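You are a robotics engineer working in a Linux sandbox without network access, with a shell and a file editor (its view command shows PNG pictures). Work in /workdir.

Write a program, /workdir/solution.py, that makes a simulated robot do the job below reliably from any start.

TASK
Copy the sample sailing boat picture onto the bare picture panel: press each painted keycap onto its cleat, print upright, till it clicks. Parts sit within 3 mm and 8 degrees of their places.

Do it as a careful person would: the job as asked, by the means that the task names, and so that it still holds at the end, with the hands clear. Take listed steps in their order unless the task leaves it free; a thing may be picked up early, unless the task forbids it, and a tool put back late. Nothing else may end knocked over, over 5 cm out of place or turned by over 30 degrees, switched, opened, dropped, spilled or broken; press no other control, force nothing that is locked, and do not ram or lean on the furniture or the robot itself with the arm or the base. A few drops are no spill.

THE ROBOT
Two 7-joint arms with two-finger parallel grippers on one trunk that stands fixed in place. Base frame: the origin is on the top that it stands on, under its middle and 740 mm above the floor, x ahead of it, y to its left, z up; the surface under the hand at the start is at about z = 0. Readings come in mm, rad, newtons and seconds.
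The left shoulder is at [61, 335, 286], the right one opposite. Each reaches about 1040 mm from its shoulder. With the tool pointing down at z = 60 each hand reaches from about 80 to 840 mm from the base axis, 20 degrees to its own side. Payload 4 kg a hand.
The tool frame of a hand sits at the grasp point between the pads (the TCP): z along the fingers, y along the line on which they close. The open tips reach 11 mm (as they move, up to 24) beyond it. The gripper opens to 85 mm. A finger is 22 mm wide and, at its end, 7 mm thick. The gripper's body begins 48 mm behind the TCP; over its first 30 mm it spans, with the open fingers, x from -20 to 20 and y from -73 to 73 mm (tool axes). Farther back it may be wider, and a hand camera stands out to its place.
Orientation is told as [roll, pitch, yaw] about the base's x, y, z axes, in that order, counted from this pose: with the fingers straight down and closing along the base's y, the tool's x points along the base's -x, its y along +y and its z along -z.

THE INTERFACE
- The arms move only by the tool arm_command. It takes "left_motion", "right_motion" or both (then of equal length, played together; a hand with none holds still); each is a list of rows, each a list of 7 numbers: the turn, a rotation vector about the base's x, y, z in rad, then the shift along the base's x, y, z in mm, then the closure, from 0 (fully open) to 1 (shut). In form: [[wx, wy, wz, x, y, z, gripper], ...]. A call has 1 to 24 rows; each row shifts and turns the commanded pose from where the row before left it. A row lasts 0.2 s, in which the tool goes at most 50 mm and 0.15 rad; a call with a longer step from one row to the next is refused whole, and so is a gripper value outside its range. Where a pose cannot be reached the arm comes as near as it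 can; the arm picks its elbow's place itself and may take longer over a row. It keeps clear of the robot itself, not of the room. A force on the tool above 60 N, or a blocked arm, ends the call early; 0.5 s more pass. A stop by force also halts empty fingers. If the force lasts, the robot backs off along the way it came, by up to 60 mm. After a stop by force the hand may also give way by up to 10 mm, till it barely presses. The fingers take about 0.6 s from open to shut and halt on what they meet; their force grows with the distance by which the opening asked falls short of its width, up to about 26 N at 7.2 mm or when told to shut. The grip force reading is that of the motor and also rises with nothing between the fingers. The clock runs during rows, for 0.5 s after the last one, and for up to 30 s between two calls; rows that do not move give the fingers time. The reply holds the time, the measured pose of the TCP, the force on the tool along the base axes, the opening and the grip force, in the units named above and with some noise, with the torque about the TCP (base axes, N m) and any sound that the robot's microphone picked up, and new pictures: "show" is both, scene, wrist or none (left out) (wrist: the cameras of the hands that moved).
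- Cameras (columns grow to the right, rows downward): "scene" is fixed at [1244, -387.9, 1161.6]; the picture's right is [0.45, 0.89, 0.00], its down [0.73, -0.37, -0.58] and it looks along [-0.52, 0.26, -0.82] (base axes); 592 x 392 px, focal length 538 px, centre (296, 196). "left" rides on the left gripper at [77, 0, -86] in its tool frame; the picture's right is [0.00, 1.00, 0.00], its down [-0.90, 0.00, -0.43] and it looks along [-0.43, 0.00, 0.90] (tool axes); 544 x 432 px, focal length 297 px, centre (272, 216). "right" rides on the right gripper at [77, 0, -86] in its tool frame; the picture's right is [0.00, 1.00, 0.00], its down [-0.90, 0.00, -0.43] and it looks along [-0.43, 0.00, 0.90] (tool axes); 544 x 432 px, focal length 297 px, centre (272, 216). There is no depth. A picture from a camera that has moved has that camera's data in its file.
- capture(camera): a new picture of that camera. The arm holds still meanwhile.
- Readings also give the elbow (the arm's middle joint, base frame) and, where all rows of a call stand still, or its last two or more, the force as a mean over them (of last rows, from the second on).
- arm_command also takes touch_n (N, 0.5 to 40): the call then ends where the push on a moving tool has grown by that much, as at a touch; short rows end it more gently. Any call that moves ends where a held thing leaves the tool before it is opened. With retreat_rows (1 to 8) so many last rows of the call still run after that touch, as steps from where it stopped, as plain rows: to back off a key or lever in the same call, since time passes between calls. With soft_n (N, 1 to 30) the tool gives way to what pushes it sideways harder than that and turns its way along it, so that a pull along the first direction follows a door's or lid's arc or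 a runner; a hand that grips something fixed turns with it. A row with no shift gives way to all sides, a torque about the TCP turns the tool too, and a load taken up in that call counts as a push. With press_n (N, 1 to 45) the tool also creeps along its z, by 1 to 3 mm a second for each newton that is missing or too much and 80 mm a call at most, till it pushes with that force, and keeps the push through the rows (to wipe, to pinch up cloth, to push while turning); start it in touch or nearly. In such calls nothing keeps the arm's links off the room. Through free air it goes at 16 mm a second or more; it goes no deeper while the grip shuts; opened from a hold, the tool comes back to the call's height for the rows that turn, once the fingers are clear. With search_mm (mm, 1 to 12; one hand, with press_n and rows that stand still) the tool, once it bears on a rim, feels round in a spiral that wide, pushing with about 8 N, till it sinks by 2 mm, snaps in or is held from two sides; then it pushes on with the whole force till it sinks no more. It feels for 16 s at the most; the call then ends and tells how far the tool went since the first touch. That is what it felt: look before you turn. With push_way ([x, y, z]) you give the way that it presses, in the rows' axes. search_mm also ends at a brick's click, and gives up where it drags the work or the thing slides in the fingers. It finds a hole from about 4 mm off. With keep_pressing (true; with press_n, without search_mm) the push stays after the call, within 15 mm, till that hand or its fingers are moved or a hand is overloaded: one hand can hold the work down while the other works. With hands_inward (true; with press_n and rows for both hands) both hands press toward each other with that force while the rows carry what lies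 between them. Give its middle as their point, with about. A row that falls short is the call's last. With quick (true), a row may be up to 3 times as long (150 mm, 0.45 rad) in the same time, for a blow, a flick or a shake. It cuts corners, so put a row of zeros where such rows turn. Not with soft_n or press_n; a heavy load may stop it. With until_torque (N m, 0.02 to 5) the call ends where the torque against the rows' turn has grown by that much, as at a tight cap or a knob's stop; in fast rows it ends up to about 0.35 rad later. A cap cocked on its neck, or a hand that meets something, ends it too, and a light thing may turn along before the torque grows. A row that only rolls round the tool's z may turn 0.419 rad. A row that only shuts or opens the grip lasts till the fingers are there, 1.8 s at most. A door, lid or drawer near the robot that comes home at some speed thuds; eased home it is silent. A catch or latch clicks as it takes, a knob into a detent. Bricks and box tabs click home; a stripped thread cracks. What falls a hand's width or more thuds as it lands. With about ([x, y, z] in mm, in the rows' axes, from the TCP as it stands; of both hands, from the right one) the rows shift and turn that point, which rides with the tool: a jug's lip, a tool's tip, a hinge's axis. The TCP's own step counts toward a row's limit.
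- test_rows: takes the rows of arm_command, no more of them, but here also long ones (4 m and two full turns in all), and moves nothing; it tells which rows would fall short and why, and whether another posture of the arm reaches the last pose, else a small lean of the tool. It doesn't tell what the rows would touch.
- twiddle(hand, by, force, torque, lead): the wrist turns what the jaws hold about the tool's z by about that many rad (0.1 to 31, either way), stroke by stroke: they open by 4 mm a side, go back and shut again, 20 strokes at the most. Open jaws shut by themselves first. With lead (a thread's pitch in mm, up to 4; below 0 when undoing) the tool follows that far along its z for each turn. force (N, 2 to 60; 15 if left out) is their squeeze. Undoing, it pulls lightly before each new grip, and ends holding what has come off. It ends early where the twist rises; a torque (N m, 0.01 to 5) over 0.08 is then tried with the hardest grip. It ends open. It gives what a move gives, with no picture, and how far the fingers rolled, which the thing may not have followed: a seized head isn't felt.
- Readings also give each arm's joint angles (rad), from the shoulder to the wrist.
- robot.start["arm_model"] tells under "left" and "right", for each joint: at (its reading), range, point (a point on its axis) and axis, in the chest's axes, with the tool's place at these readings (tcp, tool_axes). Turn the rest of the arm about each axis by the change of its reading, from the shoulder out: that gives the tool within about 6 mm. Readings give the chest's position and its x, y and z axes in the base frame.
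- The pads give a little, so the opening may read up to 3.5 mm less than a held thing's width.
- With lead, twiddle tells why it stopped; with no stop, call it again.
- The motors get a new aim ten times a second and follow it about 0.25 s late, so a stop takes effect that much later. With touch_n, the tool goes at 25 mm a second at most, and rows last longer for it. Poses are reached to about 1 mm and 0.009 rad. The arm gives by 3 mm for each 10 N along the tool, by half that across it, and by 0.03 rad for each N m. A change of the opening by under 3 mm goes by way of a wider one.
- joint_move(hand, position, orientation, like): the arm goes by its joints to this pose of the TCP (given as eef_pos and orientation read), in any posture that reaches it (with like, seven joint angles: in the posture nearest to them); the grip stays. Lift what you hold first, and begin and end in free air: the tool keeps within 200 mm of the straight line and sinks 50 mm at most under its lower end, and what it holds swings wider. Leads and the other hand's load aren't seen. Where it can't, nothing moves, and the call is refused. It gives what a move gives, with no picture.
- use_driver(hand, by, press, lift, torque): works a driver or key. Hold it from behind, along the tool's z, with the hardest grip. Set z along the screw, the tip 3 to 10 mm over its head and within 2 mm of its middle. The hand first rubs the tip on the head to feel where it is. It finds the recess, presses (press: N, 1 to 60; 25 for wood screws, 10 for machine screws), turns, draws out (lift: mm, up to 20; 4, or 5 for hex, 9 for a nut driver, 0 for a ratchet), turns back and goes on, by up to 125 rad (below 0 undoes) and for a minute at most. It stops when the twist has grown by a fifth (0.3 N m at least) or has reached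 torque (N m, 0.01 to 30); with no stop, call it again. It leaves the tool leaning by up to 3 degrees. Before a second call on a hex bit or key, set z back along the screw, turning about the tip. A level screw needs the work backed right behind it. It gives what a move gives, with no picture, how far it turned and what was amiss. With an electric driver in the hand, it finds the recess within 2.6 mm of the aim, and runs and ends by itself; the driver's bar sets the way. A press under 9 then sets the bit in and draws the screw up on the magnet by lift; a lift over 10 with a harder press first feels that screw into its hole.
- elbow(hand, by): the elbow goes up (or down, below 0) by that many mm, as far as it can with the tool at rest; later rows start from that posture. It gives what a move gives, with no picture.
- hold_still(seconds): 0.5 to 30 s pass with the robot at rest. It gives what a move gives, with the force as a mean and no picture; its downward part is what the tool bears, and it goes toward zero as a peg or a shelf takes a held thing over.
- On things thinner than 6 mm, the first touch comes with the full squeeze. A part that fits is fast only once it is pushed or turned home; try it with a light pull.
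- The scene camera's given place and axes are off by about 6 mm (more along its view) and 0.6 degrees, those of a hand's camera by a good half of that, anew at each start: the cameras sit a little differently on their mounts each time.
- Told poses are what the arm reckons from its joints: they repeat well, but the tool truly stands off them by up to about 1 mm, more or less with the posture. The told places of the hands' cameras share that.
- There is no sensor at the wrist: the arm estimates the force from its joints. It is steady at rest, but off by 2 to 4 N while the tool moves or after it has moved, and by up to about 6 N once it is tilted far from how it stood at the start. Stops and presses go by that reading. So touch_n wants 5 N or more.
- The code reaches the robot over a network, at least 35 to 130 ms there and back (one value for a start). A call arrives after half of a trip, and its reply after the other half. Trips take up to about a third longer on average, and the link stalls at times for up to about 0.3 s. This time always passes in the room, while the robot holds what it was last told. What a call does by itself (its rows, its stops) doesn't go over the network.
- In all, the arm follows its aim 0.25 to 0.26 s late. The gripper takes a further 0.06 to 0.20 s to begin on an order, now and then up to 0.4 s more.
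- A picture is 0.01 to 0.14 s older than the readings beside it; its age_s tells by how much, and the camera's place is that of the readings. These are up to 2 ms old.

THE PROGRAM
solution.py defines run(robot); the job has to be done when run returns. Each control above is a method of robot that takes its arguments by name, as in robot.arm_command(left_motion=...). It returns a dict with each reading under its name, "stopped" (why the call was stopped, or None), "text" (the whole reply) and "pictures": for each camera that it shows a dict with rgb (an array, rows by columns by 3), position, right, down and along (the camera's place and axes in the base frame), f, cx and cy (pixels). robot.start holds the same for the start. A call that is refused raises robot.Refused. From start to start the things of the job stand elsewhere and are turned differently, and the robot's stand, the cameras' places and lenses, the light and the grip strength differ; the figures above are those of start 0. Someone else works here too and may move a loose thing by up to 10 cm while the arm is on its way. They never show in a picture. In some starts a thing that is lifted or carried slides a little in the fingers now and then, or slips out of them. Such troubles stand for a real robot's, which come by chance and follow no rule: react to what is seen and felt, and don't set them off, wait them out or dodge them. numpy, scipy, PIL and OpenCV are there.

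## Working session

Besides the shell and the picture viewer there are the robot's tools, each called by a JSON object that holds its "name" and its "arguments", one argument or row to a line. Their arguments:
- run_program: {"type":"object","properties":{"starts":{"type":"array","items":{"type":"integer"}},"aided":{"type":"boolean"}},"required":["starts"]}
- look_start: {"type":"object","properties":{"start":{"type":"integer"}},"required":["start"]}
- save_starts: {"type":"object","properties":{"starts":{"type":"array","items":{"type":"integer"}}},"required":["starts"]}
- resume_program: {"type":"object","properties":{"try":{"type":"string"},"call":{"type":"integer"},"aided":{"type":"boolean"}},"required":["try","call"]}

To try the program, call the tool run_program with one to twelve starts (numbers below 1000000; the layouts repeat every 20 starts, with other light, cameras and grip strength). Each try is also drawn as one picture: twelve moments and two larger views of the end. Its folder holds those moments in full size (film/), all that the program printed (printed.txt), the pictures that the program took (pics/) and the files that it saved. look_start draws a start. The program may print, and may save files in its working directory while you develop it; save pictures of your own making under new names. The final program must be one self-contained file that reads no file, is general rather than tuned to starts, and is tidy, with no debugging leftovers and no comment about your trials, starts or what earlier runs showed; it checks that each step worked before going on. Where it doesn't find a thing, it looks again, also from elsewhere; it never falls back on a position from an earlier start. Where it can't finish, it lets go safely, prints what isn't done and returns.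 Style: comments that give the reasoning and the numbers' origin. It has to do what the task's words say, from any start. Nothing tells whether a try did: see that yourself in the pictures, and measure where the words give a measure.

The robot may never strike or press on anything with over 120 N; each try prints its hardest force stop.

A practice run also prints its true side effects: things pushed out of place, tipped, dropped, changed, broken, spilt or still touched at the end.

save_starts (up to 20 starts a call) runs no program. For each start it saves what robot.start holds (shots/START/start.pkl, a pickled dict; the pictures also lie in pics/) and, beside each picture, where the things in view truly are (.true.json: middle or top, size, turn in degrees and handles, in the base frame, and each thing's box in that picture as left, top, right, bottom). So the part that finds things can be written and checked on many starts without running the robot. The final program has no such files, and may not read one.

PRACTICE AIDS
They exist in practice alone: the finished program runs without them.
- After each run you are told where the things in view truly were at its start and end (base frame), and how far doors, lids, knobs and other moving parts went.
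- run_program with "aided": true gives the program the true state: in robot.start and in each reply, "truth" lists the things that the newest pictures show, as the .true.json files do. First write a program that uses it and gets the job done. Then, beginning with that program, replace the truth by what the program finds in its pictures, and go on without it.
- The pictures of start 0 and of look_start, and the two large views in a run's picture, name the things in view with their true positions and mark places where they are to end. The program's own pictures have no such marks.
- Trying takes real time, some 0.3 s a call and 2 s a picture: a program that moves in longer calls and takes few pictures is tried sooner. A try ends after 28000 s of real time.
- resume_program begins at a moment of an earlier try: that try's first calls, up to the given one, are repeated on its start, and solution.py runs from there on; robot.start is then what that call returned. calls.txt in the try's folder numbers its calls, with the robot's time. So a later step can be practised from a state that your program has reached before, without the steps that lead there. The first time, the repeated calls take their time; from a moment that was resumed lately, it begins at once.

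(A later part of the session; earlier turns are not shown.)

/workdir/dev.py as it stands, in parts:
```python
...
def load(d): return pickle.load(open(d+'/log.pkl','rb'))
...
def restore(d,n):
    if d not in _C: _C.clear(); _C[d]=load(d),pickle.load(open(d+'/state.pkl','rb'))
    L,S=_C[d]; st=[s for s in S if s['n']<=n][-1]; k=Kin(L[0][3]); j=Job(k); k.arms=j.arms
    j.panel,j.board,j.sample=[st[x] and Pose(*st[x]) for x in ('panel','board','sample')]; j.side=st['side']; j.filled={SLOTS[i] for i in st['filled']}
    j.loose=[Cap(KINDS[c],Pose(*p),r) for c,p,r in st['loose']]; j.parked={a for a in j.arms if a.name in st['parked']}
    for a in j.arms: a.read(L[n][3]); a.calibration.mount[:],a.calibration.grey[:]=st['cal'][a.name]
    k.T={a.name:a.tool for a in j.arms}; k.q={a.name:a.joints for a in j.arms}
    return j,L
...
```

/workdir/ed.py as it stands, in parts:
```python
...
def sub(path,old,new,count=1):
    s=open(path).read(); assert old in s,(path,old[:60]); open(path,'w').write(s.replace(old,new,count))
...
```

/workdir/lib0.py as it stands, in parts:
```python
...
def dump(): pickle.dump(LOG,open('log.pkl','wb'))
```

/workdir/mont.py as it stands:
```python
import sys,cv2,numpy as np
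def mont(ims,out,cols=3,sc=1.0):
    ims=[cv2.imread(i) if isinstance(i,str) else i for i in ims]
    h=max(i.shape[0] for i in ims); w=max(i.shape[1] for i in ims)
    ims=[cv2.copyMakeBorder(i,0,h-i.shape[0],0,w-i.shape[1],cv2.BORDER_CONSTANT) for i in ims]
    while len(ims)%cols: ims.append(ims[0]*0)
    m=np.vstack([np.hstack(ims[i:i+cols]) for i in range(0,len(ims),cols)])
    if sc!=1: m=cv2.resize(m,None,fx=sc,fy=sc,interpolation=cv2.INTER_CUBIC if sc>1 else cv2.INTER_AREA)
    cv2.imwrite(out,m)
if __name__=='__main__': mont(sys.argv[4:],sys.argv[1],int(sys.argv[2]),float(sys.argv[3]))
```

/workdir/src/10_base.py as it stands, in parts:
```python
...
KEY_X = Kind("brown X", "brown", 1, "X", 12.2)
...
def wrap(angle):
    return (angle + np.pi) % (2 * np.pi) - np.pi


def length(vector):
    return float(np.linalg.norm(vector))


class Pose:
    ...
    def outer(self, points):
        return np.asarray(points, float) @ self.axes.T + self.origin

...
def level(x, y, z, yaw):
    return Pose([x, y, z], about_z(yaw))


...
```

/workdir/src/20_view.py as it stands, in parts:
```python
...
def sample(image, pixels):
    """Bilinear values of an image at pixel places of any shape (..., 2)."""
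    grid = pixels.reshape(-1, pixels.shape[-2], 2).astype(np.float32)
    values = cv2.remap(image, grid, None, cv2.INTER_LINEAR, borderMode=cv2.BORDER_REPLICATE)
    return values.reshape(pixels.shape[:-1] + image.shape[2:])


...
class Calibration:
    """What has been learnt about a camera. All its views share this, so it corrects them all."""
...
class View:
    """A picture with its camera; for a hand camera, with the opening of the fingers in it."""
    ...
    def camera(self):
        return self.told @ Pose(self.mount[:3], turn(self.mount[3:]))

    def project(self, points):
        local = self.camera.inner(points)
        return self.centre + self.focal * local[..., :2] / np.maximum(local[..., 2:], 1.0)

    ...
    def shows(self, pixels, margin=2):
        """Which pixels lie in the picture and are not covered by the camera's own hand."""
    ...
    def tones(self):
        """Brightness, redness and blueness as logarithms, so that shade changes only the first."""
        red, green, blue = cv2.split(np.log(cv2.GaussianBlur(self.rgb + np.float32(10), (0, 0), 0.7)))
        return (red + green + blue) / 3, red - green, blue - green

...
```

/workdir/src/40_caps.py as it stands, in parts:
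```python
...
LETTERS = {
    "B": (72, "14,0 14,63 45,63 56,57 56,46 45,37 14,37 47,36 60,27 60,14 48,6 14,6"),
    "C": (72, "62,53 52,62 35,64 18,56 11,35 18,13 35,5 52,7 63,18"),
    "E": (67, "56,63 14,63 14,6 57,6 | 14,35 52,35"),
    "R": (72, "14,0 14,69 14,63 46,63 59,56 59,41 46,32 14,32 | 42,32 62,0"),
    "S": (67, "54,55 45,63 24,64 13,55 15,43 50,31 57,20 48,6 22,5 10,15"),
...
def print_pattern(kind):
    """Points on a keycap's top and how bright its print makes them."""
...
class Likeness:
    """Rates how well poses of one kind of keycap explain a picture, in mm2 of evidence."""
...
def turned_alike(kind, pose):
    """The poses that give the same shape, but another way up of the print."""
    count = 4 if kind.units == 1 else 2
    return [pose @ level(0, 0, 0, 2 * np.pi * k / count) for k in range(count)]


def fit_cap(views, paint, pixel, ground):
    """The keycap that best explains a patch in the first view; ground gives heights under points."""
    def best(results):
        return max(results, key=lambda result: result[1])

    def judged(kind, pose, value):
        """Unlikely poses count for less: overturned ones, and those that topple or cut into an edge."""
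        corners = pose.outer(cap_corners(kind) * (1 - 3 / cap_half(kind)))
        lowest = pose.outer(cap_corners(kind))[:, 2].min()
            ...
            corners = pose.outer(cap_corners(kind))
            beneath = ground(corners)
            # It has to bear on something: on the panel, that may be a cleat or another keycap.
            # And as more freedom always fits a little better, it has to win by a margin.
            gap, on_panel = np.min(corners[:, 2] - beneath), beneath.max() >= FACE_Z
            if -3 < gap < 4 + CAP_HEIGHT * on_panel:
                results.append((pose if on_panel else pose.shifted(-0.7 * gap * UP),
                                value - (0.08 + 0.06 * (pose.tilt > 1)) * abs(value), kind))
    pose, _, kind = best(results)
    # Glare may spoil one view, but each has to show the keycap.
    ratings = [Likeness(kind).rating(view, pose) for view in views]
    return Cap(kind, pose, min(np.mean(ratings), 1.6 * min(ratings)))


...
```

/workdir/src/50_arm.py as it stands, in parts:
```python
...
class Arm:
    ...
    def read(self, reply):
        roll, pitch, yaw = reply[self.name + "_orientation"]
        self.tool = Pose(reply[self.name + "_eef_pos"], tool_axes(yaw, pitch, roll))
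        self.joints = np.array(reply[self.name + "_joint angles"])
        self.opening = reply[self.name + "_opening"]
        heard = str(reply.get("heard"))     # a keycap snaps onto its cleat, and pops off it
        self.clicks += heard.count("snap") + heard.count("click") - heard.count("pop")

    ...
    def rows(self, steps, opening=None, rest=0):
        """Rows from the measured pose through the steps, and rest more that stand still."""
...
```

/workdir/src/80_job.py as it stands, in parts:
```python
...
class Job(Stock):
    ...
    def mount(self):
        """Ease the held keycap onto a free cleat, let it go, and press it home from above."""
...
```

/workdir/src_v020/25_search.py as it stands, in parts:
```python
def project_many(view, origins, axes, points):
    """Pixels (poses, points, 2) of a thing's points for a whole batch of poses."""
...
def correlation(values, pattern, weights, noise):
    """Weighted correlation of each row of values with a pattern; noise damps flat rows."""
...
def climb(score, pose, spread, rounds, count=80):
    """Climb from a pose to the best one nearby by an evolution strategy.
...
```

View /workdir/runs/022_start78/film.png

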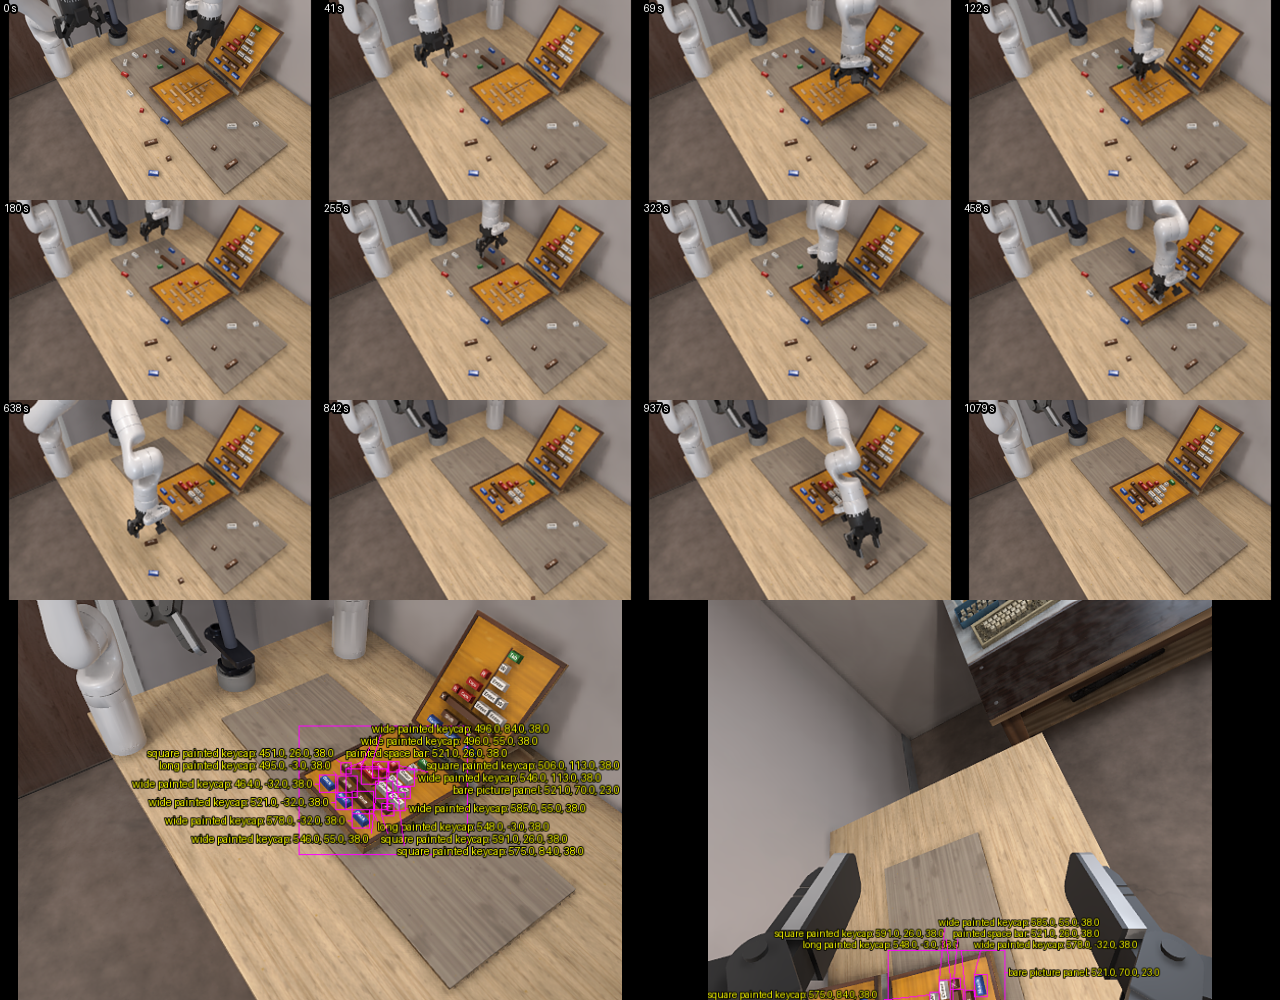

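```bash
cd /workdir && cp -r src src_v022 && for s in 65 78 63; do echo == $s; grep -n -B7 -A6 "left the tool" runs/022_start$s/trace.txt | grep -v "SETBACK in" | cut -c1-170; done | head -120
```

```text
== 65
55- 220.1 #86 identify 1 white W [659.  205.   15.5] yaw -109 tilt 0 r 0.59
56- 225.6 #87 identify 2 white W [658.8 205.   15.5] yaw -109 tilt 0 r 0.71
57- 233.2 #88 identify 2 white W [658.8 204.8  15.5] yaw -109 tilt 0 r 0.79
58- 233.2 #88 study (white W [658.8 204.8  15.5] yaw -109 tilt 0 r 0.79, (left, hold [161.1   0.    0. ] w 18 open 32 cost 0.30 grip [-3.   0.  21.2], False))
59- 241.0 #90 feel 8N 0.4 left [661.3 203.9  37.1] F [-0.2  1.5  0.9] open 32.3
60- 243.4 #92 feel 12N 0.2 left [661.6 203.7  46.9] F [0.8 0.6 0.5] open 16.5
61- 243.4 #92 pick left [661.6 203.7  46.9] F [0.8 0.6 0.5] open 16.5
62: 247.6 #93    ! set_down stopped in row 17 (left hand): the held thing left the tool; the commanded pose is now the measured one thud
64- 250.6 #95 recover left [ 286.2 -149.6  182.1] F [-1.2  1.5  1. ] open 85.1 [161.2   0.1  -0.3]
65- 252.9 #96 identify 1 white W [ 290.7 -132.5    6.5] yaw -116 tilt 0 r 0.73
66- 260.1 #98 swing left True [ 1.1  0.7  0.   1.6 -0.   0.9 -2.2]
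67- 261.3 #99 identify 2 white W [ 290.9 -132.5    6.5] yaw -115 tilt 0 r 0.58
68- 261.3 #99 study (white W [ 290.9 -132.5    6.5] yaw -115 tilt 0 r 0.58, (left, hold [-114.9    0.     0. ] w 18 open 32 cost 0.00 grip [ 0.   0.  21.2], True))
69- 266.9 #101 feel 8N 0.0 left [ 291.4 -132.3   27.7] F [-1.4  0.   0.5] open 31.7
== 78
207- 616.5 #254 study (blue Back [245.  171.8  15.5] yaw -176 tilt 0 r 0.83, (right, hold [3.8 0.  0. ] w 18 open 32 cost 0.00 grip [ 0.   0.  21.2], True))
208- 621.4 #256 feel 8N 0.0 right [244.7 171.9  36.7] F [ 1.6 -3.2  1.4] open 32.0
209- 623.9 #258 feel 12N 0.1 right [244.9 172.   46.7] F [ 0.1 -2.7  1.3] open 15.9
210- 623.9 #258 pick right [244.9 172.   46.7] F [ 0.1 -2.7  1.3] open 15.9
211- 634.5 #260 track_panel True [520.2  69.9] -0.11
212- 634.5 #260 fit_held [-0.3  0.  65.1] zx 0.0 -> ([-2.7 -0.  65.1] zx -0.6, 0.38)
214: 635.4 #261    ! recover stopped in row 1 (right hand): the held thing left the tool; the commanded pose is now the measured one None
216- 637.9 #262 identify 1 brown Shift [ 622.7 -200.9    6.5] yaw -108 tilt 0 r 0.75
217- 642.2 #263 identify 2 brown Shift [ 622.7 -201.     6.5] yaw -107 tilt 0 r 0.60
218- 642.2 #263 study (brown Shift [ 622.7 -201.     6.5] yaw -107 tilt 0 r 0.60, (right, hold [-107.3    0.     0. ] w 18 open 32 cost 0.00 grip [ 0.   0.  21.2], True))
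219- 647.9 #265 feel 8N -1.1 right [ 622.1 -201.1   26.6] F [ 0.1 -2.9  2.3] open 32.5
220- 651.0 #268 feel 12N 0.2 right [ 622.7 -201.3   38.1] F [ 0.4 -3.3  1.2] open 15.9
221- 651.0 #268 pick right [ 622.7 -201.3   38.1] F [ 0.4 -3.3  1.2] open 15.9
--
258- 736.2 #307 identify 1 brown X [ 802.8 -198.8    6.5] yaw 170 tilt 0 r 0.65
259- 741.7 #308 identify 2 brown X [ 802.8 -198.8    6.5] yaw 170 tilt 0 r 0.70
260- 748.9 #309 identify 2 brown X [ 802.9 -198.8    6.5] yaw 170 tilt 0 r 0.72
261- 748.9 #309 study (brown X [ 802.9 -198.8    6.5] yaw 170 tilt 0 r 0.72, (right, hold [ -9.8 -11.5   0. ] w 18 open 32 cost 0.20 grip [ 2.  -0.  21.9], True))
262- 756.0 #311 feel 8N -0.1 right [ 800.7 -198.9   28.3] F [ 0.5 -3.1  1.4] open 32.5
263- 758.4 #313 feel 12N -0.3 right [ 801.4 -197.7   39.3] F [ 0.  -4.5 -0.2] open 15.9
264- 758.4 #313 pick right [ 801.4 -197.7   39.3] F [ 0.  -4.5 -0.2] open 15.9
265: 759.9 #314    ! mount stopped in row 5 (right hand): the held thing left the tool; the commanded pose is now the measured one None
267- 763.1 #316 recover right [ 783.4 -194.9  192.8] F [-1.3 -1.9  2. ] open 85.2 [-18.5 -12.8   7.2]
268- 766.2 #317 identify 1 brown X [776.2 -27.3  15.5] yaw -162 tilt 0 r 0.81
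269- 783.4 #320 identify 2 brown X [776.2 -27.2  15.5] yaw -161 tilt 0 r 0.81
270- 794.8 #322 swing right True [0.6 0.5 0.  1.5 0.  1.1 0.4]
271- 802.7 #323 swing right True [ 0.3  1.3 -0.6  0.5  0.6  1.3  2.9]
272- 803.9 #324 identify 2 brown X [776.2 -27.   15.5] yaw -162 tilt 0 r 0.79
== 63
275- 768.1 #340 identify 1 white Enter [815.2 119.7  15.5] yaw -58 tilt 0 r 0.77
276- 773.1 #341 identify 2 white Enter [815.3 119.8  15.5] yaw -58 tilt 0 r 0.73
277- 777.5 #342 identify 2 white Enter [815.3 119.8  15.5] yaw -58 tilt 0 r 0.68
278- 777.5 #342 study (white Enter [815.3 119.8  15.5] yaw -58 tilt 0 r 0.68, (left, hold [-57.8 -20.1   0. ] w 18 open 32 cost 0.35 grip [ 3.9 -0.  22.5], True))
279- 782.8 #344 feel 8N -1.0 left [813.2 122.3  37.2] F [ 0.2 -0.6 -1. ] open 31.7
280- 785.9 #347 feel 12N -0.4 left [813.7 123.4  48.9] F [ 0.3 -0.7 -0.6] open 16.1
281- 785.9 #347 pick left [813.7 123.4  48.9] F [ 0.3 -0.7 -0.6] open 16.1
282: 790.2 #348    ! mount stopped in row 18 (left hand): the held thing left the tool; the commanded pose is now the measured one None
284- 792.6 #350 recover left [751.8 102.7 192.6] F [ 0.  -1.3 -0.5] open 84.7 [-115.9    2.2   14.3]
285- 795.1 #351 identify 1 brown Shift [791.1  13.8  15.5] yaw 163 tilt 0 r 0.80
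286- 799.9 #352 identify 2 brown Shift [791.1  14.   15.5] yaw 163 tilt 0 r 0.59
287- 799.9 #352 study (brown Shift [791.1  14.   15.5] yaw 163 tilt 0 r 0.59, (left, hold [163.4  20.1   0. ] w 18 open 32 cost 0.35 grip [-3.9 -0.  22.5], True))
288- 805.3 #354 feel 8N 0.2 left [787.1  15.   38.2] F [-0.5 -1.  -0.8] open 31.7
289- 807.6 #356 feel 12N 0.4 left [786.8  15.   47.7] F [-0.2 -0.8 -0.6] open 16.3
```

```bash
cd /workdir && sed -n 1,32p src/40_caps.py && cat > t29.py <<'EOF'
# collect views of X keycaps with their true yaw
exec(open('dev.py').read())
import re
out=[]
for d in sorted(glob.glob('runs/019_*')+glob.glob('runs/02[0-9]_*')):
    if not os.path.exists(d+'/trace.txt'): continue
    cur=[]
    for line in open(d+'/trace.txt'):
        m=re.match(r'\s*[\d.]+ #(\d+) identify (\d) brown X',line)
        if m: cur.append(int(m[1])); continue
        m=re.match(r'\s*[\d.]+ #(\d+) study \((.*?) \[(.*?)\] yaw (\S+) tilt (\S+) r ([\d.]+)',line)
        if 'SETBACK' in line: cur=[]
        if not m: continue
        ns,cur=cur,[]
        if m[2]!='brown X' or float(m[5])>3: continue
        n=int(m[1]); p=np.array(m[3].split(),float); yaw=np.radians(float(m[4])); j,L=restore(d,n)
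        tr=L[n][3].get('truth'); wrong=False
        if tr:
            t=min(tr,key=lambda t:length(p-t['centre']))
            if length(p-t['centre'])>4: continue
            wrong=abs(wrap(yaw-np.radians(t['yaw'])))>1
            if wrong: yaw=yaw+np.pi
        V=[]
        for k in ns:
            r=L[k][3]; a=[a for a in j.arms if a.name in r['pictures']][0]
            V.append((r['pictures'][a.name],a.calibration.mount.copy(),a.calibration.grey.copy(),r[a.name+'_opening']))
        out.append(dict(d=d,n=n,p=p,yaw=yaw,wrong=wrong,V=V))
pickle.dump(out,open('xs.pkl','wb')); print(len(out),[(o['d'],o['n']) for o in out if o['wrong']])
EOF
timeout 560 python t29.py
```

```text
# ---------------------------------------------------------------------------------------------
# Finding keycaps
# ---------------------------------------------------------------------------------------------

# The bold type of the prints: each letter's width and strokes, in hundredths of an em.
LETTERS = {
    "B": (72, "14,0 14,63 45,63 56,57 56,46 45,37 14,37 47,36 60,27 60,14 48,6 14,6"),
    "C": (72, "62,53 52,62 35,64 18,56 11,35 18,13 35,5 52,7 63,18"),
    "E": (67, "56,63 14,63 14,6 57,6 | 14,35 52,35"),
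    "R": (72, "14,0 14,69 14,63 46,63 59,56 59,41 46,32 14,32 | 42,32 62,0"),
    "S": (67, "54,55 45,63 24,64 13,55 15,43 50,31 57,20 48,6 22,5 10,15"),
    "T": (54, "7,63 54,63 | 30,63 30,0"),
    "W": (94, "6,73 26,0 47,69 68,0 88,73"),
    "X": (67, "7,75 62,-6 | 60,75 5,-6"),
    "a": (56, "12,41 17,48 34,48 42,38 43,6 50,4 | 42,29 20,28 10,18 12,7 24,4 41,16"),
    "b": (61, "14,0 14,69 | 15,38 26,48 42,47 50,34 50,18 42,5 26,4 15,14"),
    "c": (56, "45,40 38,48 22,48 11,36 11,16 22,4 38,4 46,13"),
    "e": (56, "11,28 46,28 42,43 29,49 15,43 11,28 14,10 29,4 44,10"),
    "f": (33, "16,0 16,62 22,67 28,67 | 7,48 27,48"),
    "h": (61, "14,0 14,69 | 15,34 28,48 42,47 48,36 48,0"),
    "i": (28, "14,0 14,47 | 14,67 14,68"),
    "k": (56, "14,0 14,69 | 44,49 17,24 | 28,30 48,0"),
    "n": (61, "14,0 14,47 | 15,34 28,48 42,47 48,36 48,0"),
    "p": (61, "14,-15 14,47 | 15,38 26,48 42,47 50,34 50,18 42,5 26,4 15,14"),
    "r": (39, "14,0 14,47 | 15,32 24,46 32,48"),
    "s": (56, "44,42 35,49 19,48 11,39 17,30 40,23 45,14 36,4 19,4 10,11"),
    "t": (33, "17,59 16,10 21,4 26,4 | 7,48 26,48"),
}
STROKE_WIDTH, LETTER_HEIGHT = 13, 69

# A keycap's faces (underside, top, four sides) and edges, by the numbers of its corners.
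CAP_FACES = ((3, 2, 1, 0), (4, 5, 6, 7), (0, 1, 5, 4), (1, 2, 6, 5), (2, 3, 7, 6), (3, 0, 4, 7))
55 [('runs/021_start45', 328)]
```

```bash
cd /workdir && cat > t30.py <<'EOF'
# X half-turn margins
exec(open('dev.py').read())
X=pickle.load(open('xs.pkl','rb'))
def views(o):
    V=[]
    for pic,m,g,op in o['V']:
        k=Calibration(); k.mount[:]=m; k.grey[:]=g; V.append(View(pic,k,op))
    return V
def match(v,pose,pts,ink):
    def score(o,a):
        px=project_many(v,o,a,pts); return correlation(sample(v.tones[0],px),ink,v.shows(px,0),0.05)
    return climb(score,pose,[.4,.4,0,0,0,.03],8,40)
if __name__=='__main__':
    pts,ink,_=Likeness(KEY_X).patterns[1]; acc=[]; rows=[]
    g=np.arange(-7,7.01,.1); G=np.dstack([*np.meshgrid(g,-g),np.full((len(g),)*2,6.5)])
    for o in X:
        P=level(*o['p'],o['yaw']); D=[]; S=[]
        for v in views(o):
            (p0,c0),(p1,c1)=[match(v,P@level(0,0,0,a),pts,ink) for a in (0,np.pi)]
            D.append(c0-c1); S.append(c0)
            if c0>.7: im=sample(v.tones[0],v.project(p0.outer(G))); acc.append((im-im.mean())/im.std())
        rows.append((sum(D),o['d'][5:],o['n'],np.round(D,3).tolist(),np.round(S,2).tolist()))
    for r in sorted(rows)[:14]: print('%.3f'%r[0],r[1],r[2],['%.3f'%x for x in r[3]],['%.2f'%x for x in r[4]])
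    A=np.concatenate([r[3] for r in rows]); print(len(A),A.mean(),A.std())
    m=np.mean(acc,0); n=int(len(ink)**.5); k=cv2.resize(ink.reshape(len(set(pts[:,0])),-1).T[::-1],(110,110)); k=np.pad(k,((15,16),(15,16)))
    nm=lambda a:(255*(a-a.min())/np.ptp(a)).astype(np.uint8)
    cv2.imwrite('m.png',cv2.resize(np.hstack([nm(m),nm(m-m[::-1,::-1]),nm(k),nm(acc[0]),nm(acc[40])]),None,fx=2,fy=2))
EOF
python t30.py
```

```text
-0.005 022_start63 280 ['0.007', '-0.029', '0.016'] ['0.94', '0.61', '0.92']
-0.004 020_start33 78 ['-0.008', '0.004'] ['0.90', '0.49']
0.009 020_start29 419 ['0.001', '0.009'] ['0.84', '0.95']
0.014 021_start42 131 ['0.007', '0.007'] ['0.96', '0.96']
0.014 021_start45 328 ['0.006', '0.008'] ['0.93', '0.97']
0.014 019_start8 166 ['0.007', '0.008'] ['0.95', '0.95']
0.017 021_start51 478 ['0.007', '0.010'] ['0.93', '0.87']
0.018 021_start59 82 ['0.011', '0.007'] ['0.94', '0.94']
0.018 020_start22 110 ['0.011', '0.008'] ['0.96', '0.95']
0.020 020_start25 244 ['0.009', '0.011'] ['0.94', '0.97']
0.022 022_start67 94 ['0.009', '0.009', '0.004'] ['0.91', '0.92', '0.90']
0.023 022_start65 69 ['0.007', '0.016'] ['0.94', '0.93']
0.023 022_start67 75 ['0.009', '0.004', '0.010'] ['0.93', '0.92', '0.91']
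0.024 022_start65 264 ['0.010', '0.013'] ['0.92', '0.96']
140 0.012321428571428572 0.006387787295348228
```

View /workdir/m.png

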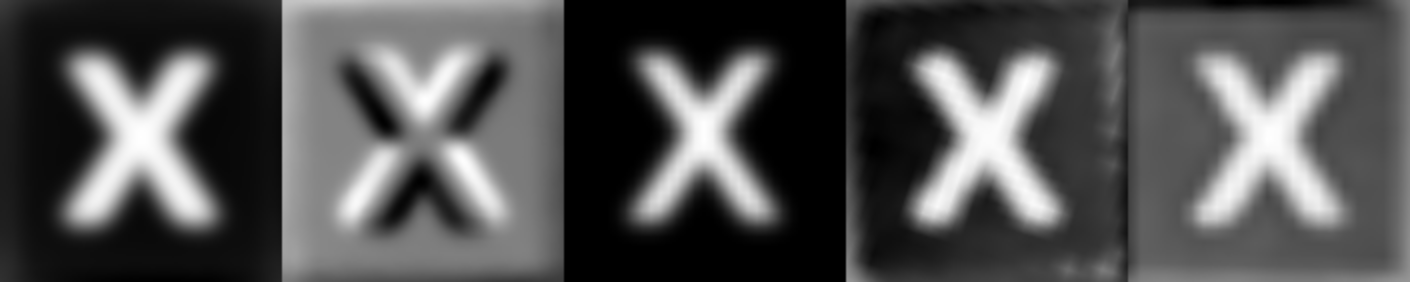

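```bash
cd /workdir && cat > t31.py <<'EOF'
__name__='x'
exec(open('t30.py').read())
VV=[views(o) for o in X]
for name,strokes,noise in [('now',"7,75 62,-6 | 60,75 5,-6",.05),('now',"7,75 62,-6 | 60,75 5,-6",.01),('wide',"7,75 63,-6 | 60,75 4,-6",.01),('wide2',"6,75 64,-6 | 61,75 3,-6",.01)]:
    LETTERS['X']=(67,strokes); pts,ink=print_pattern(KEY_X); R=[];A=[];C=[]
    def match(v,pose):
        def score(o,a):
            px=project_many(v,o,a,pts); return correlation(sample(v.tones[0],px),ink,v.shows(px,0),noise)
        return climb(score,pose,[.4,.4,0,0,0,.03],8,40)[1]
    for o,V in zip(X,VV):
        P=level(*o['p'],o['yaw']); D=[]
        for v in V:
            c0,c1=[match(v,P@level(0,0,0,a)) for a in (0,np.pi)]; D.append(np.log((1-c1*c1)/(1-c0*c0))); C.append(c0)
        R.append(sum(D[-2:])); A+=D
    print(name,noise,'c %.3f'%np.median(C),'per view %.3f +- %.3f'%(np.mean(A),np.std(A)),np.sort(A)[:6].round(3).tolist(),np.sort(R)[:6].round(3).tolist())
EOF
python t31.py
```

```text
now 0.05 c 0.958 per view 0.238 +- 0.126 [-0.081, -0.059, 0.001, 0.003, 0.006, 0.023] [-0.075, 0.107, 0.141, 0.151, 0.162, 0.171]
now 0.01 c 0.967 per view 0.300 +- 0.166 [-0.091, -0.071, -0.0, 0.001, 0.006, 0.024] [-0.085, 0.108, 0.156, 0.169, 0.189, 0.235]
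wide 0.01 c 0.967 per view 0.393 +- 0.221 [-0.125, -0.089, -0.047, -0.013, 0.02, 0.046] [-0.075, 0.131, 0.222, 0.224, 0.237, 0.309]
wide2 0.01 c 0.970 per view 0.404 +- 0.235 [-0.114, -0.087, -0.012, 0.007, 0.01, 0.021] [-0.104, 0.148, 0.208, 0.219, 0.222, 0.301]
```

```bash
cd /workdir && cat > t32.py <<'EOF'
__name__='x'
exec(open('t30.py').read())
LETTERS['X']=(67,"7,75 63,-6 | 60,75 4,-6"); pts,ink=print_pattern(KEY_X); R=[]
g=np.arange(-8,8.01,.1); G=np.dstack([*np.meshgrid(g,-g),np.full((len(g),)*2,6.5)])
for o in X:
    P=level(*o['p'],o['yaw'])
    for v in views(o):
        (p0,c0),(p1,c1)=[match(v,P@level(0,0,0,a),pts,ink) for a in (0,np.pi)]
        im=sample(bgr(v),v.project(p0.outer(G))); d=np.log((1-c1*c1)/(1-c0*c0))
        cv2.putText(im,'%.2f c%.2f d%.0f'%(d,c0,length(v.camera.origin-P.origin)),(2,12),0,.42,(0,255,0),1); R.append((d,im))
R.sort(key=lambda r:r[0]); cv2.imwrite('m.png',np.vstack([np.hstack([r[1] for r in R[k:k+7]]) for k in (0,7)]))
EOF
python t32.py
```

```text
(no output)
```

View /workdir/m.png

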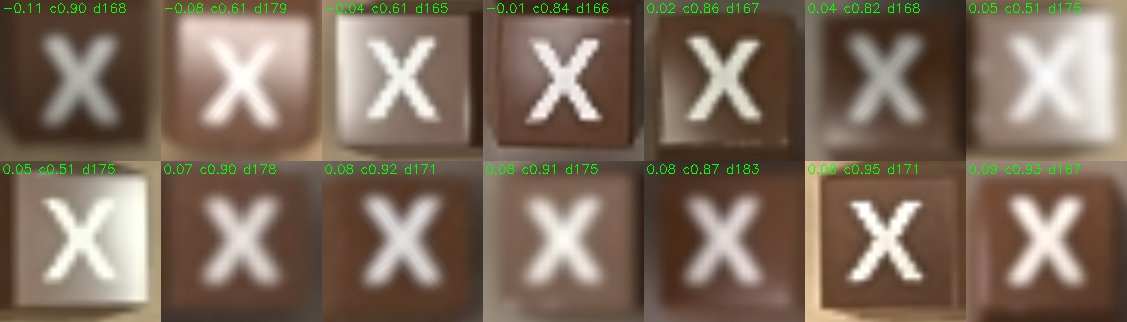

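```bash
cd /workdir && cat > t31.py <<'EOF'
__name__='x'
exec(open('t30.py').read())
VV=[views(o) for o in X]
for name,strokes in [('now',"7,75 62,-6 | 60,75 5,-6"),('wide',"7,75 63,-6 | 60,75 4,-6"),('wide2',"6,75 64,-6 | 61,75 3,-6")]:
    LETTERS['X']=(67,strokes); pts,ink=print_pattern(KEY_X); R=[];A=[]
    basis=np.linalg.qr(np.c_[pts,pts*ink[:,None]])[0]
    def match(v,pose):
        def score(o,a):
            s=sample(v.tones[0],project_many(v,o,a,pts)); return -np.log(np.var(s-s@basis@basis.T,axis=1))
        return climb(score,pose,[.4,.4,0,0,0,.03],8,40)[1]
    for o,V in zip(X,VV):
        P=level(*o['p'],o['yaw']); D=[]
        for v in V:
            c0,c1=[match(v,P@level(0,0,0,a)) for a in (0,np.pi)]; D.append(c0-c1)
        R.append(sum(D[-2:])); A+=D
    print(name,'per view %.3f +- %.3f'%(np.mean(A),np.std(A)),np.sort(A)[:6].round(3).tolist(),np.sort(R)[:6].round(3).tolist())
EOF
python t31.py
```

```text
now per view 0.314 +- 0.166 [0.001, 0.036, 0.043, 0.046, 0.056, 0.056] [0.099, 0.124, 0.193, 0.213, 0.22, 0.23]
wide per view 0.415 +- 0.218 [0.026, 0.06, 0.063, 0.079, 0.084, 0.091] [0.144, 0.169, 0.253, 0.268, 0.31, 0.322]
wide2 per view 0.431 +- 0.239 [0.049, 0.051, 0.063, 0.08, 0.086, 0.086] [0.138, 0.175, 0.261, 0.267, 0.309, 0.311]
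```

```bash
cd /workdir && cat ed.py && python - <<'EOF'
exec(open('ed.py').read())
f='src/40_caps.py'
sub(f,'"X": (67, "7,75 62,-6 | 60,75 5,-6")','"X": (67, "7,75 63,-6 | 60,75 4,-6")')
sub(f,'''def fit_cap(views, paint, pixel, ground):''','''def head_up(views, pose):
    """Of an X's two poses half a turn apart, the one that has its narrower end at the head.

    The ends differ by half a mm, which shows only with the print fitted to each view by itself
    and with allowance for glare that slopes across it.
    """
    points, ink, _ = Likeness(KEY_X).patterns[1]
    basis = np.linalg.qr(np.c_[points, points * ink[:, None]])[0]

    def fit(view, start):
        def score(origins, axes):
            shades = sample(view.tones[0], project_many(view, origins, axes, points))
            return -np.log(np.var(shades - shades @ basis @ basis.T, axis=1) + 1e-6)

        return climb(score, start, [0.4, 0.4, 0, 0, 0, 0.03], 8, 40)[1]

    return max(turned_alike(KEY_X, pose)[::2], key=lambda start: sum(fit(view, start) for view in views))


def fit_cap(views, paint, pixel, ground):''')
sub(f,'''    pose, _, kind = best(results)
''','''    pose, _, kind = best(results)
    if kind == KEY_X:
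        pose = head_up(views, pose)
''')
EOF
cat src/55_hold.py
```

```text
import re
def sub(path,old,new,count=1):
    s=open(path).read(); assert old in s,(path,old[:60]); open(path,'w').write(s.replace(old,new,count))
def setdef(path,name,new):
    """replace a def/class (top level or method) by new text"""
    L=open(path).read().split('\n')
    idx=[i for i,l in enumerate(L) if re.match(r'\s*(def|class) '+name+r'\b',l)]; assert len(idx)==1,(name,idx)
    i=idx[0]; ind=len(L[i])-len(L[i].lstrip()); j=i+1
    while j<len(L) and (not L[j].strip() or len(L[j])-len(L[j].lstrip())>ind): j+=1
    while not L[j-1].strip(): j-=1
    if not new.strip():
        while j<len(L) and not L[j].strip(): j+=1
        L[i:j]=[]
    else: L[i:j]=new.strip('\n').split('\n')
    open(path,'w').write('\n'.join(L))
# ---------------------------------------------------------------------------------------------
# Ways to hold a keycap and to set it down
# ---------------------------------------------------------------------------------------------

TIP_CLEARANCE = 3.5             # the fingertips stay so far above a keycap's lower edge
STAND_OFF = 48.0                # back from a hold, the keycap is in full view between the fingers
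LEANS = (0, 0.2, -0.2, 0.35, -0.35, 0.5, -0.5, 0.65, -0.65, 0.8, 0.95)      # the camera dips below 0

# tool: where the hand takes it; grip: the keycap's pose in the tool's frame; width: between the
# shut fingers; opening: on the way in; fair: it can go onto its cleat as it is held.
Hold = namedtuple("Hold", "tool grip width opening cost fair")


def backed_off(tool, distance=STAND_OFF):
    return tool @ Pose([0, 0, -distance])


def holds(cap):
    """All ways to take a keycap. The plainest, from above across its middle, costs least.

    Leaning lets the hand reach farther or turn a keycap over. Where the fingers cannot stand
    square to it either, they come askew and square it up as they shut.
    """
    half, axes = cap_half(cap.kind), cap.pose.axes
    upright = cap.pose.tilt < 0.8
    vertical = int(np.argmax(np.abs(axes[2])))
    down = -np.sign(axes[2, vertical]) * axes[:, vertical]
    for index, sign in itertools.product({0, 1, 2} - {vertical}, (1, -1)):
        width, across = 2 * half[index], sign * axes[:, index]
        if width > 60:
            continue
        along, spare = np.cross(down, across), max(half[3 - index - vertical] - 10, 3)
        yaw, slope = np.arctan2(-across[0], across[1]), np.arcsin(across[2])
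        askew = [(slope, 0)] + [(slope / 2, 0), (0, 0)] * int(abs(slope) > 0.1)
        askew += [(0, skew) for skew in (0.3, -0.3, 0.55, -0.55, 0.75, -0.75) if abs(skew) < spare / 8]
        for (roll, skew), lean in itertools.product(askew, LEANS):
            tool = about_z(yaw + skew) @ about_x(roll) @ about_y(lean) @ FINGERS_DOWN
            hinge = np.cross(across, tool[:, 1])
            amiss = np.arcsin(min(length(hinge), 1))
            squared = turn(hinge * amiss / max(length(hinge), 1e-9))
            slant = np.arcsin(tool[:, 2] @ squared @ along)
            # A slanting pad grips with its low corner, so that goes toward the keycap's middle.
            depth = half[vertical] - TIP_CLEARANCE - max(PAD_HALF_WIDTH * abs(np.sin(slant)) - 1, 0)
            ahead = (6 if upright else 2) * np.clip(slant / 0.5, -1, 1)
            opening = width / np.cos(amiss) + 2 * PAD_HALF_WIDTH * np.tan(abs(skew))
            for slide in np.array([0, 0.5, -0.5, 1, -1]) * spare:
                tips = cap.pose.origin + slide * along + squared @ (depth * down + ahead * along)
                pose = Pose(tips - tip_reach(width - 2) * tool[:, 2], tool)
                held = Pose(cap.pose.origin + slide * (along - squared @ along), squared @ axes)
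                fair = upright and index == 1 and amiss < 0.15 and abs(slant) < 0.37 and abs(slide) < 9
                cost = (0.4 * abs(lean) + 0.6 * abs(slant) * upright + 1.5 * amiss
                        + 0.3 * abs(slide) / spare)
                yield Hold(pose, pose.inverse() @ held, width, opening, cost, fair)


def with_room(hold, obstacles):
    """The hold with the fingers as wide and as deep as the things around allow, or None."""
    for lift, margin in itertools.product((0, 1.5, 3, 4.5), (7, 4.5, 2.5)):
        tool, opening = hold.tool.shifted(lift * UP), hold.opening + 2 * margin
        stages = [(tool, opening), (tool, hold.width - 2), (backed_off(tool, 15), opening),
                  (backed_off(tool, 30), opening), (backed_off(tool), FULL_OPENING)]
        if all(obstacles.hand_gap(pose, hand_balls(width)) > 1.5 for pose, width in stages):
            return hold._replace(tool=tool, grip=tool.inverse() @ hold.tool @ hold.grip, opening=opening)
    return None


def set_down_leans(kind, grip):
    """(cost, pitch, roll) of the hand for setting down a keycap, the best outcome first.

    Let go within 30 degrees of lying on a face, it settles on that face: it balances at 50.
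    Each quarter turn that is then still needed to bring its print up counts against the lean.
    """
    pitches = np.arange(-0.7, 1.06, 0.05)
    leans = [(pitch, 0.0) for pitch in pitches]
    ups = np.c_[np.sin(pitches), np.zeros(len(pitches)), -np.cos(pitches)] @ grip.axes
    options = []
    for face, quarters in enumerate((0, 2, 1, 1, 1, 1)):
        if face in (3, 5) and kind.units > 1:       # it would not stand on its end
            continue
        off = np.arccos(np.clip(-ups @ Likeness(kind).normals[face], -1, 1))
        costs = 3 * quarters + 2 * off + 3 * np.maximum(pitches - 0.85, 0)
        options += [(cost, *lean) for cost, lean, angle in zip(costs, leans, off) if angle < 0.52]
    return sorted(options)
```

```bash
cd /workdir && cat src/50_arm.py
```

```text
# ---------------------------------------------------------------------------------------------
# Room for the hand, and the arms
# ---------------------------------------------------------------------------------------------

FULL_OPENING = 85.0
PAD_HALF_WIDTH = 11.0
FINGERS_DOWN = np.diag([-1.0, 1.0, -1.0])           # the tool's axes at roll = pitch = yaw = 0
WRIST_BEHIND = 309.5            # from the TCP back to the wrist's middle, by the arm model
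WRIST_RANGE = (262.0, 722.0)    # from the shoulder; the elbow's stops lie at 245 and 735
JOINT_MARGIN = 0.08             # four times the error of the foreseen joint angles
LEEWAY = 4.0                    # slack that a move may use up to leave a tight spot, and ends with
LINK_RADII = np.array([65, 75, 88, 60, 55, 55, 55, 60])     # upper arm, wide elbow, forearm
JOINT_SWEEP = np.array([2.5, 2, 1, 1.5, 1, 1, 1.05])        # about how fast each joint uses up a row
ROW_SHIFT, ROW_TURN = 45.0, 0.14                    # a little under the limits of a row
# A finger's thickness at heights above its tip, from the hand camera's picture of it.
FINGER_PROFILE = ((0, 7.5), (4, 8), (9, 12), (15, 13), (22, 14), (30, 16), (38, 21))
# The rest of the hand as balls (x, y, z, radius) in the tool's frame: linkage, body, camera, wrist.
HAND_BALLS = np.array([[0, -53, -55, 21], [0, 53, -55, 21], [0, -25, -66, 24], [0, 25, -66, 24],
                       [0, -45, -85, 25], [0, 45, -85, 25], [0, 0, -105, 44], [0, 0, -145, 46],
                       [82, 0, -98, 32], [0, 0, -195, 80], [0, 0, -255, 55], [0, 0, -310, 65]], float)
# Balls round the fingertips, shut and open.
TIP_BALLS = np.array([[0, 0, 18, 22], [0, 48, 3, 14], [0, -48, 3, 14]], float)
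NO_LOAD = np.zeros((0, 4))


class Setback(Exception):
    """A step did not work out; the job goes on from a new look."""


def tool_axes(yaw, pitch=0.0, roll=0.0):
    """A positive pitch leans the hand about its closing line so that its camera rises."""
    return about_z(yaw) @ about_y(pitch) @ about_x(roll) @ FINGERS_DOWN


def tool_angles(axes):
    return Rotation.from_matrix(axes @ FINGERS_DOWN).as_euler("ZYX")


def tip_reach(opening):
    """How far the tips stand beyond the TCP: on their 57 mm links 11 when open, 24.2 at most."""
    return 24.2 - 57.0 + np.sqrt(57.0 ** 2 - (opening / 2 - 6.0) ** 2)


def hand_balls(opening):
    """The whole hand as rows of x, y, z, radius; the fingers are points on their skin."""
    tip = tip_reach(opening)
    fingers = [[x, side * (opening / 2 + out), tip - height, 0]
               for side in (-1, 1) for height, thickness in FINGER_PROFILE
               for out in (0, thickness) for x in np.linspace(-1, 1, 5) * PAD_HALF_WIDTH]
    knuckles = [[0, side * (opening / 2 + 16), tip - 52, 15] for side in (-1, 1)]
    return np.vstack([fingers, knuckles, HAND_BALLS])


class Obstacles:
    """The table top and a list of boxes, each (pose, half size)."""

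    def __init__(self, boxes):
        self.origins = np.array([pose.origin for pose, _ in boxes])[:, None]
        self.axes = np.array([pose.axes for pose, _ in boxes])
        self.halves = np.array([half for _, half in boxes], float)[:, None]

    def gap(self, points, radii=0.0, table=True):
        """Least distance of these balls from any obstacle; below 0 where they overlap."""
        beyond = np.abs((points - self.origins) @ self.axes) - self.halves
        distance = (np.linalg.norm(np.maximum(beyond, 0), axis=2) + np.minimum(beyond.max(2), 0)).min(0)
        if table:
            distance = np.minimum(distance, points[:, 2])
        return float(np.min(distance - radii, initial=np.inf))

    def hand_gap(self, tool, balls, table=True):
        return self.gap(tool.outer(balls[:, :3]), balls[:, 3], table)


def steps_between(start, goal, shift=ROW_SHIFT):
    """Poses a row apart on the straight way to a goal."""
    first = tool_angles(start.axes)
    change = wrap(tool_angles(goal.axes) - first)
    way = goal.origin - start.origin
    swing = np.hypot(abs(change[0]) + abs(change[2]), change[1])
    count = max(1, int(np.ceil(max(length(way) / shift, swing / ROW_TURN))))
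    return [Pose(start.origin + part * way, tool_axes(*(first + part * change)))
            for part in np.arange(1, count + 1) / count]


def steps_along(poses):
    return [step for a, b in zip(poses, poses[1:]) if not a.near(b, 0.01, 0.001)
            for step in steps_between(a, b)]


class Arm:
    """One arm: its readings, what it can reach, and its commands."""

    def __init__(self, robot, name):
        self.robot, self.name = robot, name
        self.side = 1 if name == "left" else -1
        self.calibration = Calibration()
        model = robot.start["arm_model"][name]
        chest = Pose(robot.start["chest position"], np.transpose(robot.start["chest axes"]))
        self.model_angles = np.array(model["at"])
        self.model_points = chest.outer(model["point"])
        self.model_axes = np.array([chest.axes @ a / length(a) for a in model["axis"]])
        self.model_tool = chest @ Pose(model["tcp"], np.transpose(model["tool_axes"]))
        self.limits = np.array(model["range"])
        # The wrist stays bent downward: straight it is singular, and flipped the camera nears the forearm.
        self.limits[4], self.limits[5, 0] = (-1.5, 1.5), 0.15
        self.shoulder = self.model_points[1]
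        self.clicks = 0
        self.load = NO_LOAD
        self.read(robot.start)
        self.asked_opening = min(self.opening, FULL_OPENING)

    def read(self, reply):
        roll, pitch, yaw = reply[self.name + "_orientation"]
        self.tool = Pose(reply[self.name + "_eef_pos"], tool_axes(yaw, pitch, roll))
        self.joints = np.array(reply[self.name + "_joint angles"])
        self.opening = reply[self.name + "_opening"]
        heard = str(reply.get("heard"))     # a keycap snaps onto its cleat, and pops off it
        self.clicks += heard.count("snap") + heard.count("click") - heard.count("pop")

    def chain(self, joints):
        """The tool's pose, and a point on and the direction of each joint's axis."""
        link = Pose(np.zeros(3))
        points, axes = [], []
        rotations = turn(self.model_axes * (joints - self.model_angles)[:, None])
        for point, axis, rotation in zip(self.model_points, self.model_axes, rotations):
            points.append(link.outer(point))
            axes.append(link.axes @ axis)
            link = link @ Pose(point - rotation @ point, rotation)
        return link @ self.model_tool, np.array(points), np.array(axes)

    def step_toward(self, joints, goal, free=np.ones(7)):
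        """The least change of the free joints that takes the tool to a goal close by.

        That is how the robot follows rows; it weighs a shift of a metre like a turn of a radian.
        """
        tool, points, axes = self.chain(joints)
        jacobian = np.vstack([np.cross(axes, tool.origin - points).T / 1000, axes.T]) * free
        miss = np.r_[(goal.origin - tool.origin) / 1000, cv2.Rodrigues(goal.axes @ tool.axes.T)[0][:, 0]]
        return jacobian.T @ np.linalg.solve(jacobian @ jacobian.T + 1e-5 * np.eye(6), miss)

    def aloft(self, tool):
        """This pose, raised till the hand and its load pass over all that lies on the table."""
        balls = np.vstack([HAND_BALLS, TIP_BALLS, self.load])
        lowest = np.min(tool.outer(balls[:, :3])[:, 2] - balls[:, 3])
        return tool.shifted(UP * max(0, PICTURE_Z + 10 - lowest))

    def stretch(self, tool):
        return length(tool.outer([0, 0, -WRIST_BEHIND]) - self.shoulder)

    def reaches(self, tool):
        return WRIST_RANGE[0] < self.stretch(tool) < WRIST_RANGE[1]

    def slack(self, joints, room):
        """How far each joint is from its margin (in 0.01 rad), and the arm and the hand from the room."""
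        tool, points, _ = self.chain(joints)
        ends = np.minimum(joints - self.limits[:, 0], self.limits[:, 1] - joints)
        links = np.vstack([np.linspace(points[1], points[3], 6)[3:], np.linspace(points[3], points[5], 6)[1:]])
        return np.r_[100 * (ends - JOINT_MARGIN), room.gap(links, LINK_RADII),
                     room.hand_gap(tool, HAND_BALLS), room.hand_gap(tool, self.load, table=False)]

    def foresee(self, steps, room, joints):
        """The joints after these steps, or None if they meet a joint's end or the room."""
        least = np.minimum(self.slack(joints, room) - LEEWAY, 0)
        for step in steps:
            for _ in range(2):
                change = self.step_toward(joints, step)
                if np.abs(change).max() > 0.6:      # near a singular posture
                    return None
                joints = joints + change
            if np.abs(change).max() > 0.1 or np.any(self.slack(joints, room) < least):
                return None
        return joints

    def postures(self, goal):
        """Joints for a pose: first with the elbow straight up, then swung aside by the third joint."""
        out = goal.outer([0, 0, -WRIST_BEHIND]) - self.shoulder
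        heading = np.arctan2(out[1], out[0]) * np.sign(self.model_axes[0, 2])
        joints = np.array([heading, 0.6, 0, 1.5, 0, 1.0, 0])
        for swing in (0, 0.3, -0.3, 0.6, -0.6, 0.9, -0.9):
            joints[2] = swing
            for _ in range(40):
                change = self.step_toward(joints, goal, free=np.arange(7) != 2)
                joints = wrap(joints + change / max(1, np.abs(change).max() / 0.4))
                if np.abs(change).max() < 1e-3:
                    yield joints.copy()
                    break

    def arc(self, postures):
        """Postures close together on the joints' straight way from each of these to the next."""
        return [joints for a, b in zip(postures, postures[1:])
                for joints in np.linspace(a, b, 2 + int(length((b - a) * JOINT_SWEEP) / ROW_TURN))[1:]]

    def can_swing(self, postures, room):
        """Whether the joints can run straight through these postures with the hand aloft."""
        least = np.minimum(self.slack(postures[0], room) - LEEWAY, 0)
        return all(np.all(self.slack(joints, room) >= least) and self.aloft(tool).near(tool, 5, 1)
                   for joints in self.arc(postures) for tool in self.chain(joints)[:1])

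    def swing(self, joints):
        """Go to a posture by the joints, which is slow but undoes any twist; tells if it went."""
        tool = self.chain(joints)[0]
        try:
            reply = self.robot.joint_move(hand=self.name, position=tool.origin.tolist(), like=joints.tolist(),
                                          orientation=tool_angles(tool.axes)[::-1].tolist())
        except self.robot.Refused:
            return False
        self.read(reply)
        if reply["stopped"]:
            raise Setback(f"the {self.name} arm stopped: {reply['stopped']}")
        return True

    def boxes(self, joints):
        """The arm and its hand as obstacles to the other arm."""
        tool, points, _ = self.chain(joints)
        boxes = [(tool @ Pose([0, 0, -160]), [105, 105, 185])]
        for a, b in ((points[1], points[3]), (points[3], points[5])):
            along = Rotation.align_vectors([b - a], [UP])[0].as_matrix()
            boxes.append((Pose((a + b) / 2, along), [55, 55, length(b - a) / 2 + 45]))
        return boxes

    def command(self, rows, **options):
        """Send rows in as few calls as may be; gives the last reply and why it ended early."""
        show = options.pop("show", None)
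        for first in range(0, len(rows), 24):
            if show and first + 24 >= len(rows):
                options["show"] = show
            try:
                reply = self.robot.arm_command(
                    **{self.name + "_motion": rows[first:first + 24]}, **options)
            except self.robot.Refused as refusal:
                raise Setback(f"the {self.name} arm refused a move: {refusal}")
            self.read(reply)
            short = [key for key in reply if key.startswith(self.name + " hand")]
            ended = reply["stopped"] or (short[0] if short else None)
            if ended:
                break
        return reply, ended

    def rows(self, steps, opening=None, rest=0):
        """Rows from the measured pose through the steps, and rest more that stand still."""
        if opening is not None:
            self.asked_opening, self.load = opening, NO_LOAD
        closure = float(np.clip(1 - self.asked_opening / FULL_OPENING, 0, 1))
        rows = [[*Rotation.from_matrix(b.axes @ a.axes.T).as_rotvec().tolist(),
                 *(b.origin - a.origin).tolist(), closure]
                for a, b in zip([self.tool] + steps, steps)]
        return rows + [[0.0] * 6 + [closure]] * rest

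    def move(self, steps, opening=None, rest=0, **options):
        reply, ended = self.command(self.rows(steps, opening, rest), **options)
        if ended:
            raise Setback(f"the {self.name} arm stopped: {ended}")
        return reply

    def look(self, steps=(), opening=None):
        """Move and take a picture; the rest lets the arm settle, as a picture is up to 0.14 s old."""
        reply = self.move(list(steps), opening, rest=2, show="wrist")
        return View(reply["pictures"][self.name], self.calibration, self.opening)

    def settle(self, goal):
        """Go to a goal close by and take out the mm or so by which the arm misses its aim.

        It overshoots small moves by half a mm, so only a part of each miss is ordered.
        """
        self.move(steps_between(self.tool, goal, shift=20), rest=1)
        for _ in range(3):
            miss = goal.origin - self.tool.origin
            if length(miss[:2]) < 0.6 and self.tool.near(goal, 1.5, 0.015):
                break
            self.move([goal.shifted(-0.35 * miss)], rest=1)

    def feel(self, shift, newtons, step, back=0.0):
        """Go by shift, in rows of that step, till the push has grown so much, and then back off.

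        Gives how far short it stopped. Where the push stays lower, the arm is left wound up
        like a spring by that much; that is taken back too, or the hand would jump ahead later.
        """
        goal, way = self.tool.shifted(shift), shift / length(shift)
        _, ended = self.command(self.rows(steps_between(self.tool, goal, step)), touch_n=newtons)
        short = (goal.origin - self.tool.origin) @ way
        if not ended:
            back += short
        if back > 1.5:
            self.move([self.tool.shifted(-back * way)])
        return short

    def set_fingers(self, opening):
        self.move([], opening, rest=2)
```

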